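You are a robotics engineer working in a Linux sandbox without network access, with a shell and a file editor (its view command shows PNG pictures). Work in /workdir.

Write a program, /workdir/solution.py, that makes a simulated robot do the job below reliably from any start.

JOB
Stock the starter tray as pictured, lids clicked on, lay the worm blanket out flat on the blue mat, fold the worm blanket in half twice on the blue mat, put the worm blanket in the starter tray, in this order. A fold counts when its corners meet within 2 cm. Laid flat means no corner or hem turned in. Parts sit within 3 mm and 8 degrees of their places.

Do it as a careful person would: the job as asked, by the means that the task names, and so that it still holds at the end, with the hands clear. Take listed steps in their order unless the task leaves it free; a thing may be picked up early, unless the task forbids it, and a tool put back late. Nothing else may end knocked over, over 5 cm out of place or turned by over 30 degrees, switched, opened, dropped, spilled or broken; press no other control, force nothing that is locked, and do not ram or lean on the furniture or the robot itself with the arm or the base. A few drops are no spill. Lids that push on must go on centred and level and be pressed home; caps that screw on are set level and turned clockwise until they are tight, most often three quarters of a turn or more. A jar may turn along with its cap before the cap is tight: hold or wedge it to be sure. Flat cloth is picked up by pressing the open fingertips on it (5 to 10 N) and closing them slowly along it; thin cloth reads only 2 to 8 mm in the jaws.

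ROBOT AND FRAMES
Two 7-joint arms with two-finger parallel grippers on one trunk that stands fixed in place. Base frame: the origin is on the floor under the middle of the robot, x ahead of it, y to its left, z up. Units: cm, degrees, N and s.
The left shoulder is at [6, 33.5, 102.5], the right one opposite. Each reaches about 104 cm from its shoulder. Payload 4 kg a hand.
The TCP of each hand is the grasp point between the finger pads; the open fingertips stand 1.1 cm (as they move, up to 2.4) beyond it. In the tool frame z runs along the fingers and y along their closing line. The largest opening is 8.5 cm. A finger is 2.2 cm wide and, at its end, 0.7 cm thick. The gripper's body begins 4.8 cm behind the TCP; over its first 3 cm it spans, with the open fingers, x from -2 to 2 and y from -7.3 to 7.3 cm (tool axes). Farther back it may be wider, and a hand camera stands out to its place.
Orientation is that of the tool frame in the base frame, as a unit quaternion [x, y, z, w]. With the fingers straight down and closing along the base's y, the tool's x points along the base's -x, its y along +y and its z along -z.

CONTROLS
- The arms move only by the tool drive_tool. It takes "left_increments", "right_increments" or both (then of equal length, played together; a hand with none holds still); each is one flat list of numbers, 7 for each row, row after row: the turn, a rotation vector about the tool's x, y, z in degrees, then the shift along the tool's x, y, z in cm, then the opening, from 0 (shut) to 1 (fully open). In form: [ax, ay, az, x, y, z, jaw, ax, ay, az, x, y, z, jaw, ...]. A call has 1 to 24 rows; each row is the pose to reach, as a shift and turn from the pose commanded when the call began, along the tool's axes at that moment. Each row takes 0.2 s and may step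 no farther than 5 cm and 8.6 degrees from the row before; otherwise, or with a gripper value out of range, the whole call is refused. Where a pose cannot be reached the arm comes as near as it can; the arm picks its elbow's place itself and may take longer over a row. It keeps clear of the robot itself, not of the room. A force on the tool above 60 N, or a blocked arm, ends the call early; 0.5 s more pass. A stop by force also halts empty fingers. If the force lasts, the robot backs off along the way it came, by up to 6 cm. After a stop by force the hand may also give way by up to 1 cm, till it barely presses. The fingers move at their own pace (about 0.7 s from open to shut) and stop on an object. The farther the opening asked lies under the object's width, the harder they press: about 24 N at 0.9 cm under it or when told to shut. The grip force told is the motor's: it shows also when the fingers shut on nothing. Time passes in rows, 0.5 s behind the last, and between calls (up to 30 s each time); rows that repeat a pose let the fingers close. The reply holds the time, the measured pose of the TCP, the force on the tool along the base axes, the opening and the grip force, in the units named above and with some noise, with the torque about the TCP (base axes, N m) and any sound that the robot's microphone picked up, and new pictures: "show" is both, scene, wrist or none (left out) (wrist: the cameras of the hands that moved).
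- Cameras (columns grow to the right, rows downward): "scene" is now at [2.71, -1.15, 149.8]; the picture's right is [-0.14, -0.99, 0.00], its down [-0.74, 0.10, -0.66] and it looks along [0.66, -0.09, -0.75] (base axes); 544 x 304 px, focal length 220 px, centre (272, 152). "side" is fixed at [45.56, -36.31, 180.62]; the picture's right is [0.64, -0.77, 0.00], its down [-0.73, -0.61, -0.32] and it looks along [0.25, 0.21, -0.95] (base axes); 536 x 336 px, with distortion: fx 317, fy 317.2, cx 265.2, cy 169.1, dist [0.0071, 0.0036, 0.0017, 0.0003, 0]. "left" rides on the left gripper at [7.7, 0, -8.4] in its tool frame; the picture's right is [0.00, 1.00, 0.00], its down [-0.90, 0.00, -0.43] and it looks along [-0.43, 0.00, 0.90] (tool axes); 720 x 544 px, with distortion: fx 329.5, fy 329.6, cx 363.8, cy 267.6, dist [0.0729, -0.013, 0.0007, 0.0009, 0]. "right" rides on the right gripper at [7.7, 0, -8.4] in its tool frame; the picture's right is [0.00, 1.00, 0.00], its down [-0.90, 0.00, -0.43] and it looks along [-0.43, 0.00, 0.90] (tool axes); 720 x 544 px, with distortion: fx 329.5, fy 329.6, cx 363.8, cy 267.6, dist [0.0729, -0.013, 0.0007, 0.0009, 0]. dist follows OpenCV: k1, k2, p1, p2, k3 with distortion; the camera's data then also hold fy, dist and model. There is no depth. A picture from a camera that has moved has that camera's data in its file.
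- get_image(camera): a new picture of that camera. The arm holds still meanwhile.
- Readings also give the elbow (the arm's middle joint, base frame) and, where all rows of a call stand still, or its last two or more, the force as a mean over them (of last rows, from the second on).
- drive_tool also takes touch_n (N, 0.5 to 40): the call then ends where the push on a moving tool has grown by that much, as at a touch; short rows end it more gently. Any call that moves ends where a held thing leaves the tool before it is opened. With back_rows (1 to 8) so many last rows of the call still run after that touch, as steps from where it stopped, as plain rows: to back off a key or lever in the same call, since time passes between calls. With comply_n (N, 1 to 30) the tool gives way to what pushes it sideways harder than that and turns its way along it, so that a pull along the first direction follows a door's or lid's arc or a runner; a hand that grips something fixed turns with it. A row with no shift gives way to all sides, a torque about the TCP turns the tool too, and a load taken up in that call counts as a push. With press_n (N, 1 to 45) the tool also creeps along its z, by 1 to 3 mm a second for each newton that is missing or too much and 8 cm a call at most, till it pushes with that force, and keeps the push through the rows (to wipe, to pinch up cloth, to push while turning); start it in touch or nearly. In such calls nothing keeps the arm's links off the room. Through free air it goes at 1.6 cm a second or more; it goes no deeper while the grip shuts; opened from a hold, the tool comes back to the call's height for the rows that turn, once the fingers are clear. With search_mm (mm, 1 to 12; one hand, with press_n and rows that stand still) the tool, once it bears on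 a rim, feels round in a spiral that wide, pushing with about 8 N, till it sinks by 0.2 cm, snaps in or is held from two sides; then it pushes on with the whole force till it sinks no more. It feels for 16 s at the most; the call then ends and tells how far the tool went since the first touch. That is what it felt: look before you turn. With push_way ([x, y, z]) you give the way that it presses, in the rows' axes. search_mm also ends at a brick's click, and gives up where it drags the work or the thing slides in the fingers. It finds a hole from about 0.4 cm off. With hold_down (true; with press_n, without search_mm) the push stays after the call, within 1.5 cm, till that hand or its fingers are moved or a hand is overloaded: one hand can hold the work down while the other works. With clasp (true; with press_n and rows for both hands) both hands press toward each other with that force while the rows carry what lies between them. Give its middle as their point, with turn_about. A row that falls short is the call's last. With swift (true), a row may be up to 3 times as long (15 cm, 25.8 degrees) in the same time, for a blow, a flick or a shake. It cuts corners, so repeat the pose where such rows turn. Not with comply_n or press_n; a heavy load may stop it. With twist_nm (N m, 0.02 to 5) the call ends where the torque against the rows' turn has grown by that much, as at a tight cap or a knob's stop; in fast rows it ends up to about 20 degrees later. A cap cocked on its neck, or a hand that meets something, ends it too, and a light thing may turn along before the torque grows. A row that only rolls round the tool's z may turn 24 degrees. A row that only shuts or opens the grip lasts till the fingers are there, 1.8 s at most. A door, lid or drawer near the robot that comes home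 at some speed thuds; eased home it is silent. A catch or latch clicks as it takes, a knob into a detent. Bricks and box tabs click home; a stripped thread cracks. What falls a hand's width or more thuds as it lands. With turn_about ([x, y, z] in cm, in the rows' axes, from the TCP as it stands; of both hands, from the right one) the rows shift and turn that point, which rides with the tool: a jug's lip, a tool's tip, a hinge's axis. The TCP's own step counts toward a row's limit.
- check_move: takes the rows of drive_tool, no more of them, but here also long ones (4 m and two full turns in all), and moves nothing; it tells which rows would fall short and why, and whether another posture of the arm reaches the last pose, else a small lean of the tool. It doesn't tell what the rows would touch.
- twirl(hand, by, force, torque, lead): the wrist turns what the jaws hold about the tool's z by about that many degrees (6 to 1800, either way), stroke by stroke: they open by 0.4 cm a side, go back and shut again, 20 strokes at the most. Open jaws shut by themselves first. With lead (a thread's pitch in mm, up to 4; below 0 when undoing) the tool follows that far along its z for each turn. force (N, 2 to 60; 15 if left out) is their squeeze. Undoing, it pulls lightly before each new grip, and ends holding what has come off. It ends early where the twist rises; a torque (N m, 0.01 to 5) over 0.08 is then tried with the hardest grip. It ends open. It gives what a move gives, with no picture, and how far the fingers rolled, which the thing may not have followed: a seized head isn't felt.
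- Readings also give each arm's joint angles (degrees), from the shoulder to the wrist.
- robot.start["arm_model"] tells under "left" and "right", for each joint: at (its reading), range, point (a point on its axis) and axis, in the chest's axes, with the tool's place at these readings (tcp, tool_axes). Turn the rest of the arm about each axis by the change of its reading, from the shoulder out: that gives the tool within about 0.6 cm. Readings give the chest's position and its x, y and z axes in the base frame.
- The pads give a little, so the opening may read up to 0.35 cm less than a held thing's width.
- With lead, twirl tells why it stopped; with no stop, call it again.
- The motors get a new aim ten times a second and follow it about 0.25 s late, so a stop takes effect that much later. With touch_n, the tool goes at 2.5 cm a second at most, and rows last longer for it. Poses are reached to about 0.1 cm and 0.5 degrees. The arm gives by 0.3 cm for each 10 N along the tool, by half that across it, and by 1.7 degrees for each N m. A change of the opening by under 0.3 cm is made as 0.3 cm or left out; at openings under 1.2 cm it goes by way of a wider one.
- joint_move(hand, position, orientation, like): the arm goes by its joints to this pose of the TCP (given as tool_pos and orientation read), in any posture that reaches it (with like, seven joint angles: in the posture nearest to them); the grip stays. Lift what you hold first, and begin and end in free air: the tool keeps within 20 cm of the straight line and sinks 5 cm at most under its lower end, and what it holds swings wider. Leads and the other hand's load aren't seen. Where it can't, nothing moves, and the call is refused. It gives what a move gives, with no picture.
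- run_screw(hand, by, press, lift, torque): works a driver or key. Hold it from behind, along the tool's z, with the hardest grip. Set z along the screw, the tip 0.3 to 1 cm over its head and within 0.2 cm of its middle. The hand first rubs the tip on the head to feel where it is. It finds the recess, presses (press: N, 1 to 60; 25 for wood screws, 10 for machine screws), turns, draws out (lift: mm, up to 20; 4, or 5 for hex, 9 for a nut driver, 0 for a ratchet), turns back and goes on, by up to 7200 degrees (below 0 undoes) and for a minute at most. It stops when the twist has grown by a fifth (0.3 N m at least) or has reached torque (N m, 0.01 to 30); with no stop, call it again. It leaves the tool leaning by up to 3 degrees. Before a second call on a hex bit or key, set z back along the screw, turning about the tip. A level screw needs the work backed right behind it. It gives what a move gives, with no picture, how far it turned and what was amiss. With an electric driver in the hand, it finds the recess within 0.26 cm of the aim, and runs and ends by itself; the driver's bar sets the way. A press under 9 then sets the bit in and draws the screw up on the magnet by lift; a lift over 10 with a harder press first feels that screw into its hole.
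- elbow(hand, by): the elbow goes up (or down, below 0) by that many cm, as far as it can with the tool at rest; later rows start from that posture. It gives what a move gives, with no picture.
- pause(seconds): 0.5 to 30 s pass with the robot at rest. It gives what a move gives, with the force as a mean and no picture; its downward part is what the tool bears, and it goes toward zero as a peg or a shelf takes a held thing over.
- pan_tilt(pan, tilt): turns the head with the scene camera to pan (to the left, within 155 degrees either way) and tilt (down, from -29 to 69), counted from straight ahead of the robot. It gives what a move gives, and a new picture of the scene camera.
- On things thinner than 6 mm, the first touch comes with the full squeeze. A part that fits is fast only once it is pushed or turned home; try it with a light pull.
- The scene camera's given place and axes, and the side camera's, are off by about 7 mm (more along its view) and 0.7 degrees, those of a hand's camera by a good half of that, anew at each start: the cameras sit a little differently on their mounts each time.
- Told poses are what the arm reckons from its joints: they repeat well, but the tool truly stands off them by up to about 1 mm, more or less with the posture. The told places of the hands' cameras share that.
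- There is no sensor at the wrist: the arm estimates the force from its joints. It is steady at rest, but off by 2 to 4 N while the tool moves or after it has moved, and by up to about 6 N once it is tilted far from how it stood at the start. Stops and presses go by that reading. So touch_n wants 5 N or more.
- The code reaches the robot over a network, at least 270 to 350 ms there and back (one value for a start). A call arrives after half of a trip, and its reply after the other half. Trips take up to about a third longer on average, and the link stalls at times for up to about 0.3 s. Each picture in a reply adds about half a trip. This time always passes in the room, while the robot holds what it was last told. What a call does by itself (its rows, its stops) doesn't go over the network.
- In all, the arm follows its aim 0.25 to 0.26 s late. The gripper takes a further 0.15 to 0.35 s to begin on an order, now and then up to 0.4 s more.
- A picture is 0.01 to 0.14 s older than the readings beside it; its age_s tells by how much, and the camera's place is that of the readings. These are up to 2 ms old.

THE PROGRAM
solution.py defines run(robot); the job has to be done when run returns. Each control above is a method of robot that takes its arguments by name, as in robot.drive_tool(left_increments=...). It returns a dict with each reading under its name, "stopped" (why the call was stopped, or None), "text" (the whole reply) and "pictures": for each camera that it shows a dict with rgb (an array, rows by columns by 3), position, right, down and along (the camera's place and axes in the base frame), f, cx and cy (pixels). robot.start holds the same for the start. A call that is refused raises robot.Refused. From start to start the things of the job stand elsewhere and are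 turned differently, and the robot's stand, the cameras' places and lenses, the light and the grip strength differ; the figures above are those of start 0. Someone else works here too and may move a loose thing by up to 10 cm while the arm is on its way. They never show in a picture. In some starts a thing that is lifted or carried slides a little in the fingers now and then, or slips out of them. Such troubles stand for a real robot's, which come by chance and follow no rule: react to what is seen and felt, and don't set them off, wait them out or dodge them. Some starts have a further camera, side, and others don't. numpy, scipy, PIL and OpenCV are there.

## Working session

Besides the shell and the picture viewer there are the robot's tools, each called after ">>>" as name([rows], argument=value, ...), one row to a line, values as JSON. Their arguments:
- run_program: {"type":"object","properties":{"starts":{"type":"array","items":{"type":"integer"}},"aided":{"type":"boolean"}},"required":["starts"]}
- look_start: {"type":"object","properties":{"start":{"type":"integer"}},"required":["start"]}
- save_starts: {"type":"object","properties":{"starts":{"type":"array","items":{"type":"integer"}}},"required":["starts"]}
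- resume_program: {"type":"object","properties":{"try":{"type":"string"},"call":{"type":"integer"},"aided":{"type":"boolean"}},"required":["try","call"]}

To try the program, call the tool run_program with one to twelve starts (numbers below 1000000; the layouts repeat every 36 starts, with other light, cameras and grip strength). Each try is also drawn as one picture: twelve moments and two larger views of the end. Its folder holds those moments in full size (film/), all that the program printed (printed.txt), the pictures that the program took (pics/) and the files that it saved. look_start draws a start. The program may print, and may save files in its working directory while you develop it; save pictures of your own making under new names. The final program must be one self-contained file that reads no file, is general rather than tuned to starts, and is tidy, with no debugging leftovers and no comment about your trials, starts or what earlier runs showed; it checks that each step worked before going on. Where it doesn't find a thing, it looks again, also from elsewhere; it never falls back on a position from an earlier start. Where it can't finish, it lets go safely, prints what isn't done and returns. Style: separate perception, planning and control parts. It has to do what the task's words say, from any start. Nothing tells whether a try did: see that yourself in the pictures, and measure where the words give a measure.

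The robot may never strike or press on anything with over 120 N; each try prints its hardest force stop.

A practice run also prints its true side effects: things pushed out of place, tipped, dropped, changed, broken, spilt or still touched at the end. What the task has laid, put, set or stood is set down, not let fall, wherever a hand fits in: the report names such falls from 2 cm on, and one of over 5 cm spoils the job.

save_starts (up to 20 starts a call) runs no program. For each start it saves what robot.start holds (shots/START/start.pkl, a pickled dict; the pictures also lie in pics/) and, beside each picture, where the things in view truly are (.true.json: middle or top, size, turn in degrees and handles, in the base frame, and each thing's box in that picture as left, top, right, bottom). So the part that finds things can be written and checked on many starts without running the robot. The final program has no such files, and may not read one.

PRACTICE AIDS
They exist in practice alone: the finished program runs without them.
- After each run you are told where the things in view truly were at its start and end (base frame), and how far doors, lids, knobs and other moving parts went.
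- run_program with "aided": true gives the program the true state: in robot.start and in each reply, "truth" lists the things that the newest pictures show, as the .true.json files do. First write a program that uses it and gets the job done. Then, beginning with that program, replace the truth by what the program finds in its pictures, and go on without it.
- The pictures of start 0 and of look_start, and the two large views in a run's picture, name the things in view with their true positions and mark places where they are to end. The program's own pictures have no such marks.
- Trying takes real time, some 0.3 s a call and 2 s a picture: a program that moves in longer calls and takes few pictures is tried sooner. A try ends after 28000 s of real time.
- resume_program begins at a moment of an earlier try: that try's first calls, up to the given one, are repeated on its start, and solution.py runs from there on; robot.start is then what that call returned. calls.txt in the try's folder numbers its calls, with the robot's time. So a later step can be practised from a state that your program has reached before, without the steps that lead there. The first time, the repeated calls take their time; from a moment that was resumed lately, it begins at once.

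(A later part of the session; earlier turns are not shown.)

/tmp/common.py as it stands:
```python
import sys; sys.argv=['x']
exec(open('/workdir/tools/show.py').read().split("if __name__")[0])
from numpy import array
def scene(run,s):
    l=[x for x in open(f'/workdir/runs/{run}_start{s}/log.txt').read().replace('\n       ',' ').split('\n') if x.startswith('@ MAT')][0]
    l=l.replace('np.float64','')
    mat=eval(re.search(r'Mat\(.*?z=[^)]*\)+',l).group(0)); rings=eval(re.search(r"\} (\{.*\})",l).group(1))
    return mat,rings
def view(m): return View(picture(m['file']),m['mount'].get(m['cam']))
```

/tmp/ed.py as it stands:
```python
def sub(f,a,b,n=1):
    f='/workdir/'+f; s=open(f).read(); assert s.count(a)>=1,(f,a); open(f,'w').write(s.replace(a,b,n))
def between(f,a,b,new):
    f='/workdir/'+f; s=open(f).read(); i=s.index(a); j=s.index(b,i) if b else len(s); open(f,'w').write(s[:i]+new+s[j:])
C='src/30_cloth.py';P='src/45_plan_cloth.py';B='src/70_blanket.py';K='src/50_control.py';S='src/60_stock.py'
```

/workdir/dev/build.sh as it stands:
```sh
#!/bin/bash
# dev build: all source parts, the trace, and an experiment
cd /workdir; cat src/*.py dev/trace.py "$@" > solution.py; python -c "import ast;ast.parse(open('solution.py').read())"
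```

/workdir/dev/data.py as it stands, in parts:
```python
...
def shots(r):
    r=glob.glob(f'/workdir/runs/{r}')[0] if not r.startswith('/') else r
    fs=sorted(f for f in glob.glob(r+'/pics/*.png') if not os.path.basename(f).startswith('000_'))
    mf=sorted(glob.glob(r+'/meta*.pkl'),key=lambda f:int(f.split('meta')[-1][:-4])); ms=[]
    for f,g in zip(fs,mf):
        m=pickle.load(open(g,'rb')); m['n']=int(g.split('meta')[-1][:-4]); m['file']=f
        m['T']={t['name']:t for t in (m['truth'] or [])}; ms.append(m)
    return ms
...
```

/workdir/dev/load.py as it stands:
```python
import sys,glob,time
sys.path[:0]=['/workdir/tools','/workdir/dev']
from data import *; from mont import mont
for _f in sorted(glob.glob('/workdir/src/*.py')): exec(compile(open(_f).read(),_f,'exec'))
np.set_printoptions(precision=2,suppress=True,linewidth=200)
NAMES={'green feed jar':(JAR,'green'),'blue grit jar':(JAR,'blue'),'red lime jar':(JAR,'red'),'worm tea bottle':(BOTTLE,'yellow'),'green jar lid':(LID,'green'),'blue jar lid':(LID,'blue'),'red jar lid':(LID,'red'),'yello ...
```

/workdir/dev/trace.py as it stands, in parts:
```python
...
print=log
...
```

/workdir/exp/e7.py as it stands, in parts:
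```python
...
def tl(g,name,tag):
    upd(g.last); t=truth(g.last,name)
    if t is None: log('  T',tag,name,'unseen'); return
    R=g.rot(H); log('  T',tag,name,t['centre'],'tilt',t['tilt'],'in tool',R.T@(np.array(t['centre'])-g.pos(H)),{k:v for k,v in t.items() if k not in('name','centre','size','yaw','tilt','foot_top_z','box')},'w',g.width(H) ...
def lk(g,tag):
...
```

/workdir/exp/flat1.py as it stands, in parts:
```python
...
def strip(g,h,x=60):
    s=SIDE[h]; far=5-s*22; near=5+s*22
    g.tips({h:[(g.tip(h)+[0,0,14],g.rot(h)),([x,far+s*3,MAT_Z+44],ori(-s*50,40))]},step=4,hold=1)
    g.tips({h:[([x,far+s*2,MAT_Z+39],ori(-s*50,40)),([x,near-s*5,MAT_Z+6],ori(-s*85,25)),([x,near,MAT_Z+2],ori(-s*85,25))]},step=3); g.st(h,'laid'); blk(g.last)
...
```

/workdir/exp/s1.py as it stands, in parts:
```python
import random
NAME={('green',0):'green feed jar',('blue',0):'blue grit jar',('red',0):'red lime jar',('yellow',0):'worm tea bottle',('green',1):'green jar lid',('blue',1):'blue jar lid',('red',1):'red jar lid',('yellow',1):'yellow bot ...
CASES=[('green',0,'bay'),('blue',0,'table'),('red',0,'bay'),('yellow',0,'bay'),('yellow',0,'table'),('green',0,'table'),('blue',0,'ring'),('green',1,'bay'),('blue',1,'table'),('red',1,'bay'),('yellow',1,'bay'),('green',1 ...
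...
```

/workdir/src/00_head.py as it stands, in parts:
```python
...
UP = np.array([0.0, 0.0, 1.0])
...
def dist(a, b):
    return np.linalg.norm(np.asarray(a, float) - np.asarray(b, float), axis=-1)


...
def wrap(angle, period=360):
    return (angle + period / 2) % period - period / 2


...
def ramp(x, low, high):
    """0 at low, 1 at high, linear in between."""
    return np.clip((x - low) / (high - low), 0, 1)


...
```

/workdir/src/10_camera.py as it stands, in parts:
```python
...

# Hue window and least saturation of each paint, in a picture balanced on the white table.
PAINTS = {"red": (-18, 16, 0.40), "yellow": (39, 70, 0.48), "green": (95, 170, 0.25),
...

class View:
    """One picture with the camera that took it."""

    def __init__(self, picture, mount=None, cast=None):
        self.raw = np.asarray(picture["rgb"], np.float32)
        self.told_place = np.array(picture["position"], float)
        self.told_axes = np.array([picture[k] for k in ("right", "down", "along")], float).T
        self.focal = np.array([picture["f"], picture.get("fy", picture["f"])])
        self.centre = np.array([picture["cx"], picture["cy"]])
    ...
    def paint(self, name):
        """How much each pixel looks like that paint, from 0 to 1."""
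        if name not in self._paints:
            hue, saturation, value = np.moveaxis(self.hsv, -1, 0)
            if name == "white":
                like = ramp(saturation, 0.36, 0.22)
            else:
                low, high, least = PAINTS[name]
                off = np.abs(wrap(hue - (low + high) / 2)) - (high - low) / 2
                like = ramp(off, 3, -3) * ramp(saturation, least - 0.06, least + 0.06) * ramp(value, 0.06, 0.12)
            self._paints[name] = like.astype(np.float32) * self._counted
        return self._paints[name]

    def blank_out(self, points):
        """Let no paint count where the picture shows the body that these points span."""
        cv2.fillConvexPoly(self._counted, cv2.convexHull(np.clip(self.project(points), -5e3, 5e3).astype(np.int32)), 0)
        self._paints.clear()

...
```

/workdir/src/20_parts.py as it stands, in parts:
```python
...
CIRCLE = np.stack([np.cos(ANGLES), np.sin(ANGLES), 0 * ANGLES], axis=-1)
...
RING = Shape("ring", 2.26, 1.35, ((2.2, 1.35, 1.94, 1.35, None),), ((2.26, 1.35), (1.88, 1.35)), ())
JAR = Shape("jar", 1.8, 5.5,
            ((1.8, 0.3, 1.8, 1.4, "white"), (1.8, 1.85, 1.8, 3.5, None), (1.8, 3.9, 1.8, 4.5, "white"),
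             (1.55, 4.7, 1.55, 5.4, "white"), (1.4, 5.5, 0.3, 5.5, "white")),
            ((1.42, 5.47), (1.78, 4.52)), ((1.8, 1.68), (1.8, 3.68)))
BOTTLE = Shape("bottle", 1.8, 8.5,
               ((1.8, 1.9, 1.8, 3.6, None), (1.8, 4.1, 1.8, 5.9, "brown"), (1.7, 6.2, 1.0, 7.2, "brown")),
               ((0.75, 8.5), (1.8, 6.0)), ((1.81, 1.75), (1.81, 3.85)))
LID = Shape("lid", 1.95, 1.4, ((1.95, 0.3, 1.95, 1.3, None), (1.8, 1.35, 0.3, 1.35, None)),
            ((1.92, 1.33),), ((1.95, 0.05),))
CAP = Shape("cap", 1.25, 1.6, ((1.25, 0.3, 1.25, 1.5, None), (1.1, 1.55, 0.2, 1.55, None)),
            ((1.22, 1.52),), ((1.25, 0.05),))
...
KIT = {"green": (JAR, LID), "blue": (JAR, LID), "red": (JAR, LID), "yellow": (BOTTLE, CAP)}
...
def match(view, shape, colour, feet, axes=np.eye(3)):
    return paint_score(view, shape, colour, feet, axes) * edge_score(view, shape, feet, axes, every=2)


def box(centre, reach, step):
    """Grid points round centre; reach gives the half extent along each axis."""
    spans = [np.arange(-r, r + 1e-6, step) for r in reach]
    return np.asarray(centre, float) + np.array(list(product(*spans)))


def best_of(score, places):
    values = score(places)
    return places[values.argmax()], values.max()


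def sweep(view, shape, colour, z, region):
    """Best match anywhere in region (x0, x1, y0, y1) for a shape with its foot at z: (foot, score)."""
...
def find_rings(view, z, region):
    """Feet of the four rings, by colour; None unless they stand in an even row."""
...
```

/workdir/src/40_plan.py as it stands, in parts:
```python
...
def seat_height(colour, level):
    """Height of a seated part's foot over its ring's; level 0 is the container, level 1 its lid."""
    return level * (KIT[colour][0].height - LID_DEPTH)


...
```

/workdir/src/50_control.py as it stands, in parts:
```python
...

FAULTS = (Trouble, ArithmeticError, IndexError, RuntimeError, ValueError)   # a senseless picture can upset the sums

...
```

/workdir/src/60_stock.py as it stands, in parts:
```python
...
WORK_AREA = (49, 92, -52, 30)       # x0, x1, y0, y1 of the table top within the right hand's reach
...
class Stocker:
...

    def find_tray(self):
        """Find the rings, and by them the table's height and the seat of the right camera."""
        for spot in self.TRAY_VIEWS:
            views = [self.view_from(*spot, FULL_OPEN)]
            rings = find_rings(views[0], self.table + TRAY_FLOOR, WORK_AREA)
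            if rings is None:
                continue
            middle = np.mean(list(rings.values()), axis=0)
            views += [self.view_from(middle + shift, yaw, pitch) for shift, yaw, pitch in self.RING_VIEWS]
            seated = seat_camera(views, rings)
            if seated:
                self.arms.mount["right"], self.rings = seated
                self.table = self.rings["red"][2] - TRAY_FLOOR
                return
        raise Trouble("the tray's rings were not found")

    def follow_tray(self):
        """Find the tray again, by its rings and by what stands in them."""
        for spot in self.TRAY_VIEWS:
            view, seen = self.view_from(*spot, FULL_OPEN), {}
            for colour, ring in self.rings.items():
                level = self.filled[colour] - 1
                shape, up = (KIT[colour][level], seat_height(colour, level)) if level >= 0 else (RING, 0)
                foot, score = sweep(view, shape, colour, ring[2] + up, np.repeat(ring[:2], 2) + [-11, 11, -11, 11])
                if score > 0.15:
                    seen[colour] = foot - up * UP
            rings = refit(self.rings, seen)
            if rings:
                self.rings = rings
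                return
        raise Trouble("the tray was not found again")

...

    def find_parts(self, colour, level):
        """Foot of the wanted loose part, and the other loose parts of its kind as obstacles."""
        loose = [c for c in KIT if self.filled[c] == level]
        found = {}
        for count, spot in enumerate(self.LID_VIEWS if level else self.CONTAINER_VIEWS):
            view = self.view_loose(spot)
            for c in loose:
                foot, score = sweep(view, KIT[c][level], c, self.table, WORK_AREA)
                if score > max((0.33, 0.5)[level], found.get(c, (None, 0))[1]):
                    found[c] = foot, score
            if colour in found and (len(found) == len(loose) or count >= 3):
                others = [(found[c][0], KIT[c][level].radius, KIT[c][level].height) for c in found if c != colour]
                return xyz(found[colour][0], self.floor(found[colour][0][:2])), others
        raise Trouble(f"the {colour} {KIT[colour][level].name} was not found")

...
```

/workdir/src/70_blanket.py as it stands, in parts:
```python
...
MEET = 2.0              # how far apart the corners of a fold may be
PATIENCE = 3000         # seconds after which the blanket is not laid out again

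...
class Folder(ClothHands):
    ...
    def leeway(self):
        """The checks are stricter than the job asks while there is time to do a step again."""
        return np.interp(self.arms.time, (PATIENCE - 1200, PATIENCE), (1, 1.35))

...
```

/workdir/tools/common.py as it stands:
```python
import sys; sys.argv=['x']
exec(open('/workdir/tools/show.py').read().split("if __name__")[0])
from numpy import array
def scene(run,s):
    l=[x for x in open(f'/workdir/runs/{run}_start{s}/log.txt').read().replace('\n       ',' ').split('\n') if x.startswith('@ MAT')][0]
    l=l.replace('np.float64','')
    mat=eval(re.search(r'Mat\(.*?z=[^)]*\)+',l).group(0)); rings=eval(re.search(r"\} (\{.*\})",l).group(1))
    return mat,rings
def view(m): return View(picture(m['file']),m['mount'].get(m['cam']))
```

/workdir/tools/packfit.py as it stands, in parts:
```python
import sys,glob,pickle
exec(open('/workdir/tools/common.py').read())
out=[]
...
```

```bash
cd /workdir; python - <<'EOF'
exec(open('/tmp/ed.py').read())
V='src/10_camera.py'
between(V,"# Hue window","class View",'''# Each paint in a picture balanced on the white table: its hue window, and its least saturation at the
# window's ends and well inside it, where a bright light may wash it out.
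PAINTS = {"red": (-18, 16, 0.40, 0.30), "yellow": (39, 80, 0.48, 0.33), "green": (95, 170, 0.25, 0.21),
          "blue": (195, 235, 0.25, 0.25), "brown": (5, 36, 0.38, 0.38)}


''')
sub(V,"""                low, high, least = PAINTS[name]
                off = np.abs(wrap(hue - (low + high) / 2)) - (high - low) / 2
                like = ramp(off, 3, -3) * ramp(saturation, least - 0.06, least + 0.06) * ramp(value, 0.06, 0.12)
""","""                low, high, *least = PAINTS[name]
                inside = (high - low) / 2 - np.abs(wrap(hue - (low + high) / 2))
                spare = saturation - np.interp(inside, (3, 12), least)
                like = ramp(inside, -3, 3) * ramp(spare, -0.06, 0.06) * ramp(value, 0.06, 0.12)
""")
EOF
cat > /tmp/chk.py <<'EOF'
exec(open('/workdir/tools/common.py').read())
import glob,multiprocessing as mp
NEW=dict(PAINTS); OLD={"red": (-18, 16, 0.40,.4), "yellow": (39, 70, 0.48,.48), "green": (95, 170, 0.25,.25),"blue": (195, 235, 0.25,.25), "brown": (5, 36, 0.38,.38)}
def job(d):
    cv2.setNumThreads(1)
    try: S=shots(d[5:])
    except Exception: return d
    out=[]; n_=0
    for m in [m for m in S if m['who'].startswith('find_parts')][:13]:
        T=m['T']; seated=[]; loose=[]
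        for n,(sh,c) in NAMES.items():
            if n not in T: continue
            p=np.array(T[n]['centre'])
            if sh in (JAR,BOTTLE) and abs(p[1]+42.8)<2.5 and p[0]>68: seated.append((np.r_[p[:2],74.35],2.0,sh.height+0.6))
            elif T[n]['foot_top_z'][0]<74.5 and T[n]['tilt']<10: loose.append((n,sh,c,p))
        lids=not any(sh in (JAR,BOTTLE) for _,sh,_,_ in loose)
        loose=[l for l in loose if (l[1] in (LID,CAP))==lids and l[2]!='blue']
        if lids and not any(l[2]=='yellow' for l in loose) and 'yellow bottle cap' not in T: loose.append(('',CAP,'yellow',np.zeros(3)))
        for n,sh,c,p in loose:
            r=[]
            for P_ in (OLD,NEW):
                PAINTS.update(P_); w=view(m)
                for foot,rr,h in seated: w.blank_out(np.concatenate([foot+(rr+0.4)*CIRCLE+up*UP for up in (0,h)]))
                f,s=sweep(w,sh,c,74.0,WORK_AREA); r.append((s,f is not None and dist(f[:2],p[:2])<1))
            lim=0.5 if lids else 0.33
            if abs(r[0][0]-r[1][0])>0.04 and (min(r[0][0],r[1][0])<lim+0.1) or (not r[1][1] and r[1][0]>lim-0.1):
                out.append(c[0]+sh.name[0]+':'+'>'.join('%.2f%s'%(s,'' if ok else '!') for s,ok in r))
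    return d[5:].replace('start','')+' '+' '.join(out)
with mp.Pool(8) as p:
    for r in p.imap(job,sorted(glob.glob('runs/036_*'))+sorted(glob.glob('runs/034_*'))+sorted(glob.glob('runs/030_*'))): print(r,flush=True)
EOF
nproc; time OMP_NUM_THREADS=1 timeout 400 python /tmp/chk.py
```

```text
2
036_72 yc:0.13>0.76 yc:0.15>0.76 yc:0.12>0.75 yc:0.25>0.75 yc:0.23>0.76 yc:0.13>0.76 yc:0.12>0.76 yc:0.18>0.76 yc:0.14>0.77
036_73 
036_74 
036_75 
036_76 
036_77 
036_78 
036_79 rj:0.24!>0.24! rj:0.25!>0.25! rj:0.24!>0.24! rl:0.56>0.78 rl:0.56>0.77 rl:0.57>0.78
036_80 
036_81 gl:0.57>0.73
036_82 
036_83 rj:0.32!>0.32!
034_0 
034_1 
034_10 
034_11 
034_2 
034_3 
034_4 rj:0.40>0.50
034_5 
034_6 
034_7 
034_8 gj:0.40>0.48 gj:0.36>0.45 gj:0.35>0.45 gj:0.37>0.44
034_9 
030_36 
030_37 
030_38 
030_39 rj:0.41>0.50 rj:0.25!>0.24!
030_40 
030_41 
030_42 
030_43 
030_44 yc:0.40>0.76 yc:0.60>0.76 yc:0.50>0.76 yc:0.48>0.76 yc:0.43>0.76 yc:0.58>0.76
030_45 
030_46 
030_47 
real	1m42.424s
user	3m15.872s
sys	0m5.017s
```

```bash
cd /workdir; cat > /tmp/chk2.py <<'EOF'
exec(open('/workdir/tools/common.py').read())
import glob,multiprocessing as mp
NEW=dict(PAINTS); OLD={"red": (-18, 16, 0.40,.4), "yellow": (39, 70, 0.48,.48), "green": (95, 170, 0.25,.25),"blue": (195, 235, 0.25,.25), "brown": (5, 36, 0.38,.38)}
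def job(d):
    cv2.setNumThreads(1)
    S=shots(d[5:]); out=[]
    m=[m for m in S if m['who'].startswith('find_tray')][0]; R=[]
    for P_ in (OLD,NEW):
        PAINTS.update(P_); R.append(find_rings(view(m),74.35,WORK_AREA))
    out.append('rings '+('%.2f'%max(dist(R[0][c],R[1][c]) for c in KIT) if R[0] and R[1] else str([r is not None for r in R])))
    try: rings=scene(*d[5:].split('_start'))[1]
    except Exception: rings=None
    if rings and d[5:8]!='035':
      for m in [m for m in S if m['who'].startswith('follow_tray')][:1]:
        o=[]
        for c in ('green','red','yellow'):
            rr=[]
            for P_ in (OLD,NEW):
                PAINTS.update(P_); f,s=sweep(view(m),KIT[c][1],c,rings[c][2]+seat_height(c,1),np.repeat(rings[c][:2],2)+[-11,11,-11,11]); rr.append('%.2f/%.1f'%(s,dist(f[:2],rings[c][:2]) if f is not None else 9))
            o.append(c[0]+'>'.join(rr))
        out+=o
      for m in [m for m in S if m['who'].startswith('bring')][3:4]:
        rr=[]
        for P_ in (OLD,NEW):
            PAINTS.update(P_); v=view(m); g,s=best_of(lambda p: match(v,RING,'yellow',p),box(rings['yellow'],(2,2,0),0.15)); rr.append('%.2f/%.1f'%(s,dist(g,rings['yellow'])))
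        out.append('seat '+'>'.join(rr))
    return d[5:].replace('start','')+' '+' '.join(out)
with mp.Pool(2) as p:
    for r in p.imap(job,sorted(glob.glob('runs/036_*'))+sorted(glob.glob('runs/035_*'))+sorted(glob.glob('runs/030_*'))): print(r,flush=True)
EOF
time OMP_NUM_THREADS=1 timeout 300 python /tmp/chk2.py
```

```text
036_72 rings 0.00
036_73 rings 0.00 g0.29/2.9>0.29/2.9 r0.30/2.1>0.30/2.1 y0.26/2.6>0.39/3.8 seat 0.77/0.1>0.79/0.1
036_74 rings 0.00 g0.71/0.1>0.71/0.1 r0.69/0.1>0.69/0.1 y0.76/0.0>0.76/0.0 seat 0.60/0.2>0.65/0.2
036_75 rings 0.00 g0.28/2.6>0.29/2.6 r0.29/2.0>0.29/2.0 y0.23/2.8>0.37/3.5 seat 0.72/0.1>0.76/0.1
036_76 rings 0.00 g0.30/2.7>0.30/2.7 r0.22/2.3>0.22/2.3 y0.26/3.6>0.39/4.0 seat 0.76/0.1>0.78/0.1
036_77 rings 0.00 g0.75/0.1>0.75/0.1 r0.72/0.1>0.72/0.1 y0.77/0.1>0.77/0.1 seat 0.73/0.1>0.77/0.1
036_78 rings 0.00 g0.28/2.6>0.28/2.6 r0.29/1.9>0.29/1.9 y0.23/2.5>0.44/4.6 seat 0.24/0.1>0.25/0.1
036_79 rings 0.05 g0.73/0.2>0.73/0.2 r0.70/0.1>0.70/0.1 y0.77/0.0>0.77/0.0 seat 0.56/0.1>0.59/0.1
036_80 rings 0.00 seat 0.77/0.2>0.77/0.2
036_81 rings 0.00 g0.74/0.2>0.74/0.2 r0.71/0.0>0.71/0.0 y0.77/0.0>0.77/0.0 seat 0.67/0.2>0.70/0.2
036_82 rings 0.00 g0.75/0.0>0.75/0.0 r0.72/0.1>0.72/0.1 y0.79/0.1>0.79/0.1 seat 0.75/0.1>0.79/0.1
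036_83 rings 0.00 g0.71/0.0>0.71/0.0 r0.68/0.2>0.68/0.2 y0.75/0.0>0.75/0.0 seat 0.71/0.1>0.72/0.1
035_84 rings 0.00
035_85 rings 0.00
035_86 rings 0.10
035_87 rings 0.00
035_88 rings 0.00
035_89 rings 0.00
035_90 rings 0.00
035_91 rings 0.10
035_92 rings 0.00
035_93 rings 0.10
035_94 rings 0.05
035_95 rings 0.00
030_36 rings 0.00 g0.72/0.1>0.72/0.1 r0.71/0.2>0.71/0.2 y0.77/0.0>0.77/0.0 seat 0.68/0.1>0.70/0.1
030_37 rings 0.00 g0.73/0.0>0.73/0.0 r0.70/0.1>0.71/0.1 y0.79/0.1>0.79/0.1 seat 0.69/0.1>0.74/0.1
030_38 rings 0.10 g0.33/2.8>0.33/2.7 r0.26/2.5>0.26/2.5 y0.38/4.1>0.38/4.1 seat 0.63/0.1>0.68/0.1
030_39 rings 0.00 g0.25/2.7>0.25/2.6 r0.31/1.9>0.31/1.9 y0.21/2.8>0.36/3.7
030_40 rings 0.00 g0.27/2.7>0.27/2.7 r0.33/2.1>0.33/2.1 y0.22/2.8>0.42/3.9 seat 0.73/0.1>0.75/0.1
030_41 rings 0.10 g0.30/2.6>0.30/2.6 r0.25/2.2>0.25/2.2 y0.30/3.8>0.39/3.9 seat 0.66/0.1>0.72/0.1
030_42 rings 0.00 g0.76/0.1>0.76/0.1 r0.72/0.1>0.72/0.1 y0.78/0.0>0.78/0.0 seat 0.75/0.2>0.75/0.2
030_43 rings 0.00 g0.30/2.8>0.30/2.8 r0.29/2.4>0.29/2.4 y0.33/3.8>0.33/3.7 seat 0.67/0.1>0.71/0.1
030_44 rings 0.00 g0.76/0.0>0.76/0.0 r0.71/0.1>0.71/0.1 y0.35/3.8>0.35/3.7 seat 0.60/0.1>0.66/0.1
030_45 rings 0.00 g0.76/0.0>0.76/0.0 r0.73/0.0>0.73/0.0 y0.79/0.0>0.79/0.0 seat 0.78/0.1>0.79/0.1
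030_46 rings 0.00 g0.74/0.2>0.74/0.2 r0.72/0.0>0.72/0.0 y0.78/0.0>0.78/0.0 seat 0.60/0.3>0.63/0.2
030_47 rings 0.10 seat 0.63/0.1>0.70/0.1
real	0m38.389s
user	1m10.964s
sys	0m4.142s
```

```bash
cd /workdir; cat src/40_plan.py; sed -n '/^def pin_down/,$p' src/20_parts.py; sed -n '/^def bare_ground/,$p' src/25_fallen.py
```

```text
# ======================================================================== planning: the arms

SHOULDER = {"left": np.array([6, 33.5, 102.5]), "right": np.array([6, -33.5, 102.5])}
WRIST_BACK = 31.0       # from the TCP to the middle of the wrist
EASY_REACH = 70.0       # from the shoulder to the middle of the wrist
FULL_OPEN = 8.5
TIP = 2.4               # shut fingertips beyond the TCP
REST = {"left": (52, 32, 104), "right": (52, -22, 104)}
REST_JOINTS = [0, 15, 0, 95, 0, 55, 0]


def hand_axes(yaw, pitch):
    """Tool axes with the fingers down, leaning by pitch toward the heading yaw, the camera on that side."""
    return Rotation.from_euler("ZYX", [yaw, -pitch, 180], degrees=True).as_matrix()


def tip_length(opening):
    """How far the fingertips stand beyond the TCP."""
    return np.interp(opening, [0, 2, 4, 5, 6, 7, 8.5], [2.4, 2.38, 2.2, 2.03, 1.82, 1.55, 1.1])


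def radial(hand, p):
    return heading(np.asarray(p)[:2] - SHOULDER[hand][:2])


def stretch(hand, tcp, axes):
    return dist(tcp - WRIST_BACK * axes[:, 2], SHOULDER[hand])


def least_pitch(hand, tcp, yaw, at_least):
    """The most upright lean at this heading with which the hand reaches tcp easily."""
    for pitch in range(at_least, 61):
        if stretch(hand, tcp, hand_axes(yaw, pitch)) <= EASY_REACH:
            break
    return pitch


def clearance(tcp, axes, opening, obstacles):
    """Room between the hand, with its linkage and camera, and obstacles given as (foot, radius, height)."""
    sections = ((0, 0.7, 1.1), (1.5, 1.1, 1.1), (3, 1.5, 1.3), (4.5, 2.4, 1.4), (6, 3.2, 1.8), (7.5, 3.4, 2.0))
    fingers = [(x, side * y, tip_length(opening) - back) for back, thick, half in sections for x in (-half, 0, half)
               for y in (opening / 2, opening / 2 + thick) for side in (1, -1)]
    body = list(product((-3.8, 3.8), (-3, 0, 3), range(-9, -20, -3))) + list(product((6, 9), (-5, 0, 5), [-7]))
    hull = tcp + np.array(fingers + body)[:, None] @ axes.T
    feet, radii, heights = map(np.array, zip(*obstacles))
    return np.maximum(dist(hull[..., :2], feet[:, :2]) - radii, hull[..., 2] - feet[:, 2] - heights).min()


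# ======================================================================== planning: the kit

TIPPED = (-20, 70)      # the hand's pitch before and after a quarter turn


@dataclass
class Grip:
    yaw: float
    pitch: float
    offset: np.ndarray      # TCP from the part's foot, for yaw 0
    opening: float
    roll: float = 0.0       # about the heading

    @property
    def frame(self):
        return Rotation.from_euler("ZX", [self.yaw, self.roll], degrees=True).as_matrix()

    @property
    def axes(self):
        return self.frame @ hand_axes(0, self.pitch)

    def tcp(self, foot):
        return foot + self.frame @ self.offset


def posts(rings, table):
    """The tray's walls as a row of thin obstacles."""
    corners = tray_corners(rings)
    return [(xyz(p, table), 0.2, TRAY_WALL)
            for a, b in zip(corners, np.roll(corners, 1, axis=0)) for p in np.linspace(a, b, 30)]


def seat_height(colour, level):
    """Height of a seated part's foot over its ring's; level 0 is the container, level 1 its lid."""
    return level * (KIT[colour][0].height - LID_DEPTH)


def plan_grip(shape, foot, ring, obstacles):
    """A grip that keeps clear of the obstacles and still reaches the ring with the part upright."""
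    pitch = least_pitch("right", ring + 15 * UP, 0, 15)
    lowest = {JAR: 2.9, BOTTLE: 3.9}.get(shape, 0.3)
    tips = np.array([0.25, 0, lowest + 1.1 * np.sin(np.radians(pitch))])
    offset = tips - tip_length(2 * shape.radius) * hand_axes(0, pitch)[:, 2]
    opening = 2 * shape.radius + 1.4

    def merit(grip):
        room = min(clearance(grip.tcp(foot), grip.axes, opening, obstacles), 1.2)
        too_far = max(stretch("right", grip.tcp(foot) + 8 * UP, grip.axes) - EASY_REACH, 0)
        return room - too_far - 0.003 * abs(grip.yaw - radial("right", foot))

    return max((Grip(yaw, pitch, offset, opening) for yaw in range(-90, 101, 5)), key=merit)


def carry_height(a, b, obstacles):
    """Height at which a foot carried from a to b passes over the obstacles."""
    path = np.linspace(a[:2], b[:2], 40)
    tops = [p[2] + h for p, r, h in obstacles if dist(path, p[:2]).min() < r + 4.0]
    return max(tops + [a[2], b[2]]) + 1.2


def paired_grips(part, pitches, lying_after, ahead=0.0, bite=1.0):
    """One hold on the part at two pitches, counted from its middle, with the fingertips off the ground at both.

    If there is room, the fingers stand so far ahead of the middle and their tips by bite beyond it.
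    """
    tips = tip_length(2 * part.shape.radius)
    middles = grid(np.arange(-1.5, 1.5, 0.1), np.arange(-1, 1, 0.1)).reshape(-1, 2) @ np.eye(3)[::2] + tips * UP
    cost = dist(middles, (ahead, 0, tips - bite))
    for pitch, lying in zip(pitches, (part.lying, lying_after)):
        lowest = (tips * UP - middles) @ hand_axes(0, pitch)[2] - 1.1 * abs(np.sin(np.radians(pitch)))
        cost += 20 * np.maximum(0.3 - part.half_height(lying) - lowest, 0)
    return [Grip(0, pitch, -hand_axes(0, pitch) @ middles[cost.argmin()], 2 * part.shape.radius + 1.4)
            for pitch in pitches]


def plan_righting(part, spots, obstacles):
    """Ways to bring a fallen part nearer to standing, the best first, each as (grip, other grip, new middle).

    A quarter turn of the hand raises what points ahead, and lays ahead what points down. Where there
    is no room for that, the part is first carried to a free spot.
    """
    def strain(grip, middle):
        tcp, off = grip.tcp(middle), abs(wrap(grip.yaw - radial("right", middle)))
        room = clearance(tcp, grip.axes, grip.opening, obstacles)
        beyond = max(abs(stretch("right", tcp, grip.axes) - 52) - (EASY_REACH - 52), 0)
        return (15 * max(0.3 - room, 0) - min(room, 2) + 5 * beyond + 0.01 * off + max(off - 105, 0)
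                + 0.1 * abs(grip.roll))

    def aimed(grip, yaw, at, roll=0):
        return replace(grip, yaw=radial("right", at) + wrap(yaw - radial("right", at)), roll=roll)

    plans, rolls = [], range(-24, 25, 6) if part.lying else [0]
    for yaw in heading(part.top) + np.array([0, 180]) if part.lying else range(-90, 120, 30):
        backward = part.lying and part.top[:2] @ way(yaw) < 0
        holds = [((pitch, pitch), part.lying, 0, 1) for pitch in (0, 15, 30)]
        holds += [((0, 0), True, k * part.shape.height / 4, 0.3) for k in (-1, 0, 1) if part.lying]
        for pitches, lying, ahead, bite in holds + [(TIPPED, not part.lying, 0, 1)] * (not backward):
            first, second = paired_grips(part, pitches, lying, ahead, bite)
            first = min((aimed(first, yaw, part.middle, roll) for roll in rolls),
                        key=lambda grip: strain(grip, part.middle))
            stands = part.lying and not lying
            onward = [] if stands else paired_grips(replace(part, top=UP * (not lying)), TIPPED, not lying)[:1]
            cost = strain(first, part.middle) + 8 * (pitches != TIPPED) + 4 * (1 - bite)
            for spot, aside in product(spots if cost < 30 else [], (-90, -45, 0, 45, 90)):
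                middle = spot + part.half_height(lying) * UP
                last = aimed(second, radial("right", spot) + aside, spot)
                grips = [last] + [replace(grip, yaw=last.yaw + 180 * backward) for grip in onward]
                plans.append((cost + max(strain(grip, middle) for grip in grips), first, last, middle))
    return [plan[1:] for plan in sorted(plans, key=lambda plan: plan[0]) if plan[0] < 30]

def pin_down(view, shape, guess, reach=1.0):
    """Exact foot of an upright shape near guess, at the same height, and the share of its edges seen."""
    foot, _ = best_of(lambda p: edge_score(view, shape, p, every=2), box(guess, (reach, reach, 0), 0.07))
    for span in (2.6, 2.0):
        marks = edge_marks(view, shape, foot, span=span)
        if marks[3] < 0.3:
            return foot, 0.0
        fit = least_squares(lambda p: misfit(view, marks, xyz(p, foot[2])), foot[:2], loss="soft_l1", f_scale=0.4)
        foot = xyz(fit.x, foot[2])
    return foot, marks[3] * np.mean(np.abs(fit.fun) < 1.0)


def sag(view, shape, foot):
    """The foot of a held part, which may have slid down between the fingers."""
    feet = foot + np.arange(-1.3, 0.25, 0.05)[:, None] * UP
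    return best_of(lambda p: edge_score(view, shape, p) - 0.02 * dist(p, foot), feet)[0]


def refit(old, seen):
    """All of old, moved as a whole onto the three or more of them that were seen again; None if they disagree."""
    for names in [tuple(seen)] * (len(seen) > 3) + list(combinations(seen, 3)):
        a, b = (np.array([places[name] for name in names]) for places in (old, seen))
        da, db = a - a.mean(axis=0), b - b.mean(axis=0)
        spin = turn(UP, np.degrees(np.arctan2(cross2(da, db).sum(), (da * db).sum())))
        if dist(da @ spin.T, db).max() < 0.4:
            return {name: b.mean(axis=0) + spin @ (place - a.mean(axis=0)) for name, place in old.items()}
    return None


def find_rings(view, z, region):
    """Feet of the four rings, by colour; None unless they stand in an even row."""
    rings = {}
    for colour in KIT:
        rings[colour], score = sweep(view, RING, colour, z, region)
        if score < 0.2:
            return None
    gaps = sorted(dist(a, b) for a, b in combinations(rings.values(), 2))
    return rings if np.allclose(gaps, RING_PITCH * np.array([1, 1, 1, 2, 2, 3]), rtol=0.1) else None


def tray_frame(rings):
    """Middle of the row of rings, the way along the row and the way from it into the big bay."""
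    feet = np.array(list(rings.values()))[:, :2]
    middle = feet.mean(axis=0)
    along = np.linalg.svd(feet - middle)[2][0]
    along = along * np.sign(along[0])
    return middle, along, square(along)


def tray_corners(rings):
    middle, along, inward = tray_frame(rings)
    return middle + np.array([(-10.75, -3.2), (10.75, -3.2), (10.75, 29.8), (-10.75, 29.8)]) @ [along, inward]


def seat_camera(views, rings):
    """From pictures of the empty rings taken from several sides: the camera's seat and the rings' feet."""
    start = np.array(list(rings.values()))
    seen = []
    for view, (i, colour) in product(views, enumerate(rings)):
        def score(p):
            return match(view, RING, colour, p)
        foot, _ = best_of(score, box(start[i], (1.8, 1.8, 0), 0.15))
        ray = unit(foot + RING.height * UP - view.place)
        foot, quality = best_of(score, np.concatenate([box(foot + k * ray, (0.12, 0.12, 0), 0.06)
                                                       for k in np.arange(-2, 2.1, 0.25)]))
        if quality > 0.35:
            seen.append((view, i, edge_marks(view, RING, foot)))
    if len({id(view) for view, _, _ in seen}) < 3:
        return None

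    def residuals(x):
        for view in views:
            view.remount(x[:6])
        feet = xyz(x[7:].reshape(-1, 2), x[6])
        return np.concatenate([misfit(view, marks, feet[i]) for view, i, marks in seen] + [2 * x[:6]])

    fit = least_squares(residuals, np.r_[np.zeros(6), start[0, 2], start[:, :2].ravel()], loss="soft_l1", f_scale=0.4)
    if np.median(np.abs(fit.fun)) > 0.45:
        return None
    return fit.x[:6], dict(zip(rings, xyz(fit.x[7:].reshape(-1, 2), fit.x[6])))

def bare_ground(views, places, z):
    """At which places some view shows the bare table, the bare mat, and the blanket."""
    def shown(test):
        return np.any([view.sample(test(view).astype(float), view.project(xyz(places, z))) > 0.5 for view in views], 0)

    table = shown(lambda view: view.paint("white") * (view.hsv[..., 2] > 0.4))
    mat = shown(lambda view: view.paint("blue"))
    return table, mat, shown(lambda view: view.paint("brown")) & ~table & ~mat
```

```bash
cd /workdir; python - <<'EOF'
exec(open('/tmp/ed.py').read())
sub(B,"PATIENCE = 3000 ","PATIENCE = 3600 ")
sub(B,"(PATIENCE - 1200, PATIENCE), (1, 1.35)","(PATIENCE - 900, PATIENCE - 100), (1, 1.35)")
sub(K,"FAULTS = (Trouble, ArithmeticError, IndexError, RuntimeError, ValueError)   # a senseless picture can upset the sums",
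"# Besides trouble, a senseless picture can upset the sums.\nFAULTS = (Trouble, ArithmeticError, IndexError, RuntimeError, TypeError, ValueError, cv2.error)")
EOF
sed -n 70,140p dev/trace.py | cut -c1-200; cat exp/all.py; dev/build.sh exp/all.py; timeout 200 python dev/mock.py heap,tail,skew,near,near,near,near,near,near,flat,f1,f2,f2,f2,bay 2>&1 | tail -5; grep -E "^@ (OPEN|SPREAD|FOLD|PACK)|trouble|gave|^done" /tmp/mock/log.txt | cut -c1-120 | head -30
cat src/*.py > /tmp/final.py; python -m pyflakes /tmp/final.py; awk 'length>120{print FILENAME": "FNR}' /tmp/final.py; grep -n -B3 -A2 "^# =====" /tmp/final.py | cut -c1-90 | head -120
```

```text
    setattr(cls,name,wrapped)
def _desc(o):
    if o is None: return 'none'
    sh=Sheet(o); r=lambda x:np.round(x,1).tolist(); b=truth(_R[0].truth) if _R else None; t=''
    if b and o.cover>0.7:
        c=np.array(b['own_corners']); c=c[dist(c[:,None,:2],sh.frame).argmin(0)]; t=f" true {r(dist(c[:,:2],sh.frame))} tin {r(o.depth(c[:,:2]))} z {r(c[:,2]-74.3)}"
    return f"cover {o.cover:.3f} len {r(sh.lengths())} skew {np.ptp(dist(sh.frame[:2],sh.frame[2:])):.1f} gap {r([np.linalg.norm(sh.notch(l)[1]) for l in (sh.lines,sh.whole_lines())])} mis {r([sh.misf
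_R=[]
def _p(p): return f"{p.hand[0]} {p.kind} {np.round(p.place,1)} in {heading(p.inward):.0f} d{p.depth} yaw {wrap(p.yaw):.0f} op{p.opening} f{p.force}"
def _t(s): return f"t{s.arms.state['t']:.0f}"
def _toes(s): return ' '.join(f"{h[0]}{np.round(s.arms.toe(h),1)} w{s.arms.width(h)}" for h in HANDS)
watch(Arms,'__init__',after=lambda s,r,robot:(setattr(robot,'arms',s),_R.append(robot)))
watch(Stocker,'stock',after=lambda s,r:log('@ STOCKED',_t(s),s.filled))
watch(ClothHands,'find_mat',after=lambda s,r:log('@ MAT',s.mat,s.arms.mount,s.stocker.rings,s.stocker.table))
for _n in('survey','survey_bay'): watch(ClothHands,_n,after=lambda s,r,n=_n:(note(s.arms,n),log('@ SEEN',_t(s),_desc(r))))
watch(ClothHands,'aim',before=lambda s,P:log('@ aim',' | '.join(map(_p,P.values()))))
watch(ClothHands,'close_on',before=lambda s,P:log('@ close',' | '.join(str(np.round(p.place,1)) for p in P.values())),after=lambda s,r,P:(log('@ held',_toes(s)),note(s.arms,'pinched')))
watch(ClothHands,'tauten',after=lambda s,r,*a:log('@ taut %.1f'%s.held_bar().span,_toes(s),[np.round(s.arms.state[h+'_wrist_force']) for h in HANDS]))
watch(ClothHands,'lay',after=lambda s,r,*a:(note(s.arms,'laid'),log('@ laid',_toes(s))))
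watch(Folder,'show_tail',after=lambda s,r,h:(log('@ TAIL',h,np.round(r[0].place,1),'flaw %.1f length %.1f'%(r[0].flaw,r[1]),_toes(s)),note(s.arms,'tail')))
for _n in('open_up','spread','fold_across','fold_again','pack','back_off'): watch(Folder,_n,before=lambda s,*a,n=_n:log('@',n.upper(),_t(s),'call',s.arms.robot.n,*((a[1],) if n=='spread' else ())))
_kind=['']
def _named(n):
    f=globals()[n]
    def g(*a):
        r=f(*a); _kind[0]=n[5:]
        if n=='plan_unrolling': _kind[0]+='_over' if a[4] else '_under'; log('@ DENT',np.round(a[2],1),np.round(a[3],2),'%.2f'%np.linalg.norm(a[3]))
        if n=='plan_dressing': log('@ gap %.2f'%r[0],np.round(r[1].shift,1))
        return r
    globals()[n]=g
for _n in('plan_wipe','plan_unrolling','plan_dressing'): _named(_n)
watch(ClothHands,'stroke',before=lambda s,S:log('@ STROKE',_t(s),'call',s.arms.robot.n,_kind[0],' '.join(f'{h[0]}{np.round(k.place,1)}by{np.round(k.shift,1)}' for h,k in S.items())))
watch(Outline,'setback',after=lambda s,r,*a:log('@ setback %.1f'%r))
watch(Outline,'upper_hems',after=lambda s,r,*a:log('@ upper',[(np.round(a.place).tolist(),np.round(b.place).tolist(),round(300/d)) for a,b,d in r]))
watch(BlanketFinder,'edge',after=lambda s,r,v,p,i:log('@ edge',np.round(p,2),'->',r))
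watch(ClothHands,'unpinch',before=lambda s,h:log('@ unpinch',_toes(s)))
watch(Folder,'__init__',after=lambda s,r,a,st:setattr(a.robot,'folder',s))
watch(BlanketFinder,'breadth',after=lambda s,r,*a:log('@ breadth %.1f'%r))

def run(robot):
    import traceback
    try: main(robot)
    except (Exception,TimeUp): log(traceback.format_exc()); builtins.print('CRASH',traceback.format_exc().strip().split('\n')[-1])
def main(robot):
    stock=Stocker.stock
    def tolerant(s):
        try: stock(s)
        except Trouble as e: log('@ STOCK GAVE UP',e,s.filled)
    Stocker.stock=tolerant
    t=Trace(robot); _run(t); note(t.arms,'END')
@ OPEN_UP t11 call 13
@ SPREAD t77 call 39 1
@ FOLD_ACROSS t205 call 96
@ FOLD_AGAIN t232 call 108
@ PACK t283 call 132
trouble: the blanket does not lie as it should
@ OPEN_UP t347 call 165
trouble: the blanket's lowest point was not found
@ OPEN_UP t401 call 191
trouble: the blanket's lowest point was not found
@ OPEN_UP t455 call 217
trouble: the blanket's lowest point was not found
@ OPEN_UP t510 call 243
trouble: the blanket's lowest point was not found
@ OPEN_UP t564 call 269
trouble: the blanket's lowest point was not found
@ OPEN_UP t619 call 295
trouble: the blanket's lowest point was not found
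@ OPEN_UP t673 call 321
trouble: the blanket's lowest point was not found
@ OPEN_UP t727 call 347
trouble: the blanket's lowest point was not found
@ OPEN_UP t782 call 373
trouble: the blanket's lowest point was not found
@ OPEN_UP t836 call 399
trouble: the blanket's lowest point was not found
@ OPEN_UP t891 call 425
trouble: the blanket's lowest point was not found
@ OPEN_UP t945 call 451
trouble: the blanket's lowest point was not found
14-from scipy.spatial import ConvexHull
15-from scipy.spatial.transform import Rotation
16-
17:# ======================================================================== geometry
18-
19-UP = np.array([0.0, 0.0, 1.0])
--
70-def grid(xs, ys):
71-    return np.stack(np.meshgrid(xs, ys, indexing="ij"), axis=-1)
72-
73:# ======================================================================== perception: 
74-
75-# Each paint in a picture balanced on the white table: its hue window, and its least sa
--
164-        rows = np.arange(len(uv))
165-        return line[rows, best], (slope * peak)[rows, best] * self.shows(uv, span + 2)
166-
167:# ======================================================================== perception:
168-
169-ANGLES = np.linspace(0, 2 * np.pi, 48, endpoint=False)
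--
369-    return fit.x[:6], dict(zip(rings, xyz(fit.x[7:].reshape(-1, 2), fit.x[6])))
370-
371-
372:# ======================================================================== perception:
373-
374-
--
494-    table = shown(lambda view: view.paint("white") * (view.hsv[..., 2] > 0.4))
495-    mat = shown(lambda view: view.paint("blue"))
496-    return table, mat, shown(lambda view: view.paint("brown")) & ~table & ~mat
497:# ======================================================================== perception:
498-
499-CELL = 0.1                  # of the charts, which show the table from straight above
--
877-        """By how much the outline differs from a rectangle of that depth and width.""
878-        return max(self.slack(size), *(np.abs((side - corner) @ outward).max()
879-                                       for side, corner, outward in zip(self.sides, se
880:# ======================================================================== planning: t
881-
882-SHOULDER = {"left": np.array([6, 33.5, 102.5]), "right": np.array([6, -33.5, 102.5])}
--
925-    return np.maximum(dist(hull[..., :2], feet[:, :2]) - radii, hull[..., 2] - feet[:,
926-
927-
928:# ======================================================================== planning: t
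929-
930-TIPPED = (-20, 70)      # the hand's pitch before and after a quarter turn
--
1035-                plans.append((cost + max(strain(grip, middle) for grip in grips), fir
1036-    return [plan[1:] for plan in sorted(plans, key=lambda plan: plan[0]) if plan[0] <
1037-
1038:# ======================================================================== planning: 
1039-
1040-TOE = np.array([-1.1, 0, TIP])      # the edge of the leaning fingertips that touches
--
1369-    return Laying(lifting, bar(middle + 16.5 * inward - 5.8 * along, 0), along,
1370-                  ((13.7, 16), (13.7, 12.1), (10.7, 10.7), (6.7, 8.7), (2.5, 2.2), (0
1371-
1372:# ======================================================================== control
1373-
1374-MOST_ROWS = 24          # in one call
--
1511-            raise Trouble(stopped.split(";")[0])
1512-        return stopped
1513-
1514:# ======================================================================== the job: s
1515-
1516-TABLE_NEAR = 74.0                   # about; the true height is measured
--
1824-        for level in (0, 1):
1825-            for colour in sorted(KIT, key=lambda c: -self.rings[c][0]):
1826-                attempt(lambda: self.install(colour, level), 6, self.back_off)
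1827:# ======================================================================== the job: t
1828-
1829-HOVER = 4.0             # height of the toes for a close look
--
2274-                failures += 1
2275-                self.done = self.done if failures < 4 else 0
2276-                attempt(self.back_off, 3)
2277:# ======================================================================== the whole 
2278-
2279-
python3.13: No module named pyflakes
```

```bash
cd /workdir; for seq in flat,f1,f2,bay flat,f1,f2,f2,bay; do timeout 40 python dev/mock.py $seq 2>&1 | tail -2; grep -E "^@ (OPEN|SPREAD|FOLD|PACK)|trouble|gave|^done" /tmp/mock/log.txt | cut -c1-100 | head -6; echo; done
cat > dev/final.py <<'EOF'
import glob,ast,re,collections,builtins
text='\n\n\n'.join(open(f).read().strip('\n') for f in sorted(glob.glob('/workdir/src/*.py')))+'\n'
open('/workdir/solution.py','w').write(text)
tree=ast.parse(text); used=collections.Counter()
for n in ast.walk(tree):
    if isinstance(n,ast.Name) and isinstance(n.ctx,ast.Load): used[n.id]+=1
    if isinstance(n,ast.Attribute) and isinstance(n.ctx,ast.Load): used[n.attr]+=1
defs=[]; stored=set()
for n in ast.walk(tree):
    if isinstance(n,(ast.FunctionDef,ast.ClassDef)): defs.append(n.name)
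    if isinstance(n,ast.alias): defs.append(n.asname or n.name)
    if isinstance(n,ast.Name) and isinstance(n.ctx,ast.Store): defs.append(n.id)
    if isinstance(n,ast.Attribute) and isinstance(n.ctx,ast.Store): defs.append(n.attr)
    if isinstance(n,ast.arg): defs.append(n.arg)
    if isinstance(n,ast.ExceptHandler) and n.name: defs.append(n.name)
print('unused',sorted({d for d in defs if not used[d]}))
print('undefined',sorted({n.id for n in ast.walk(tree) if isinstance(n,ast.Name)}-set(defs)-set(dir(builtins))))
print('self attrs undefined',sorted({n.attr for n in ast.walk(tree) if isinstance(n,ast.Attribute) and isinstance(n.value,ast.Name) and n.value.id in('self','arms','stocker','sheet','outline','view','pinch')}-set(defs)))
print('lines',text.count('\n'),'long',[i+1 for i,l in enumerate(text.split('\n')) if len(l)>120])
EOF
python dev/final.py; grep -nE "open\(|pickle|truth|log\(|trial|start [0-9]" solution.py | grep -v "np.log"; python -c "import solution"
```

```text
@ FOLD_ACROSS t11 call 13
@ FOLD_AGAIN t38 call 25
@ PACK t90 call 49
done

@ FOLD_ACROSS t11 call 13
@ FOLD_AGAIN t38 call 25
@ PACK t90 call 49
done

unused ['_']
undefined []
self attrs undefined []
lines 2307 long []
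```

```bash
cd /workdir; cp -r src old/src_037; cp solution.py old/solution_037.py
```

```text
(no output)
```

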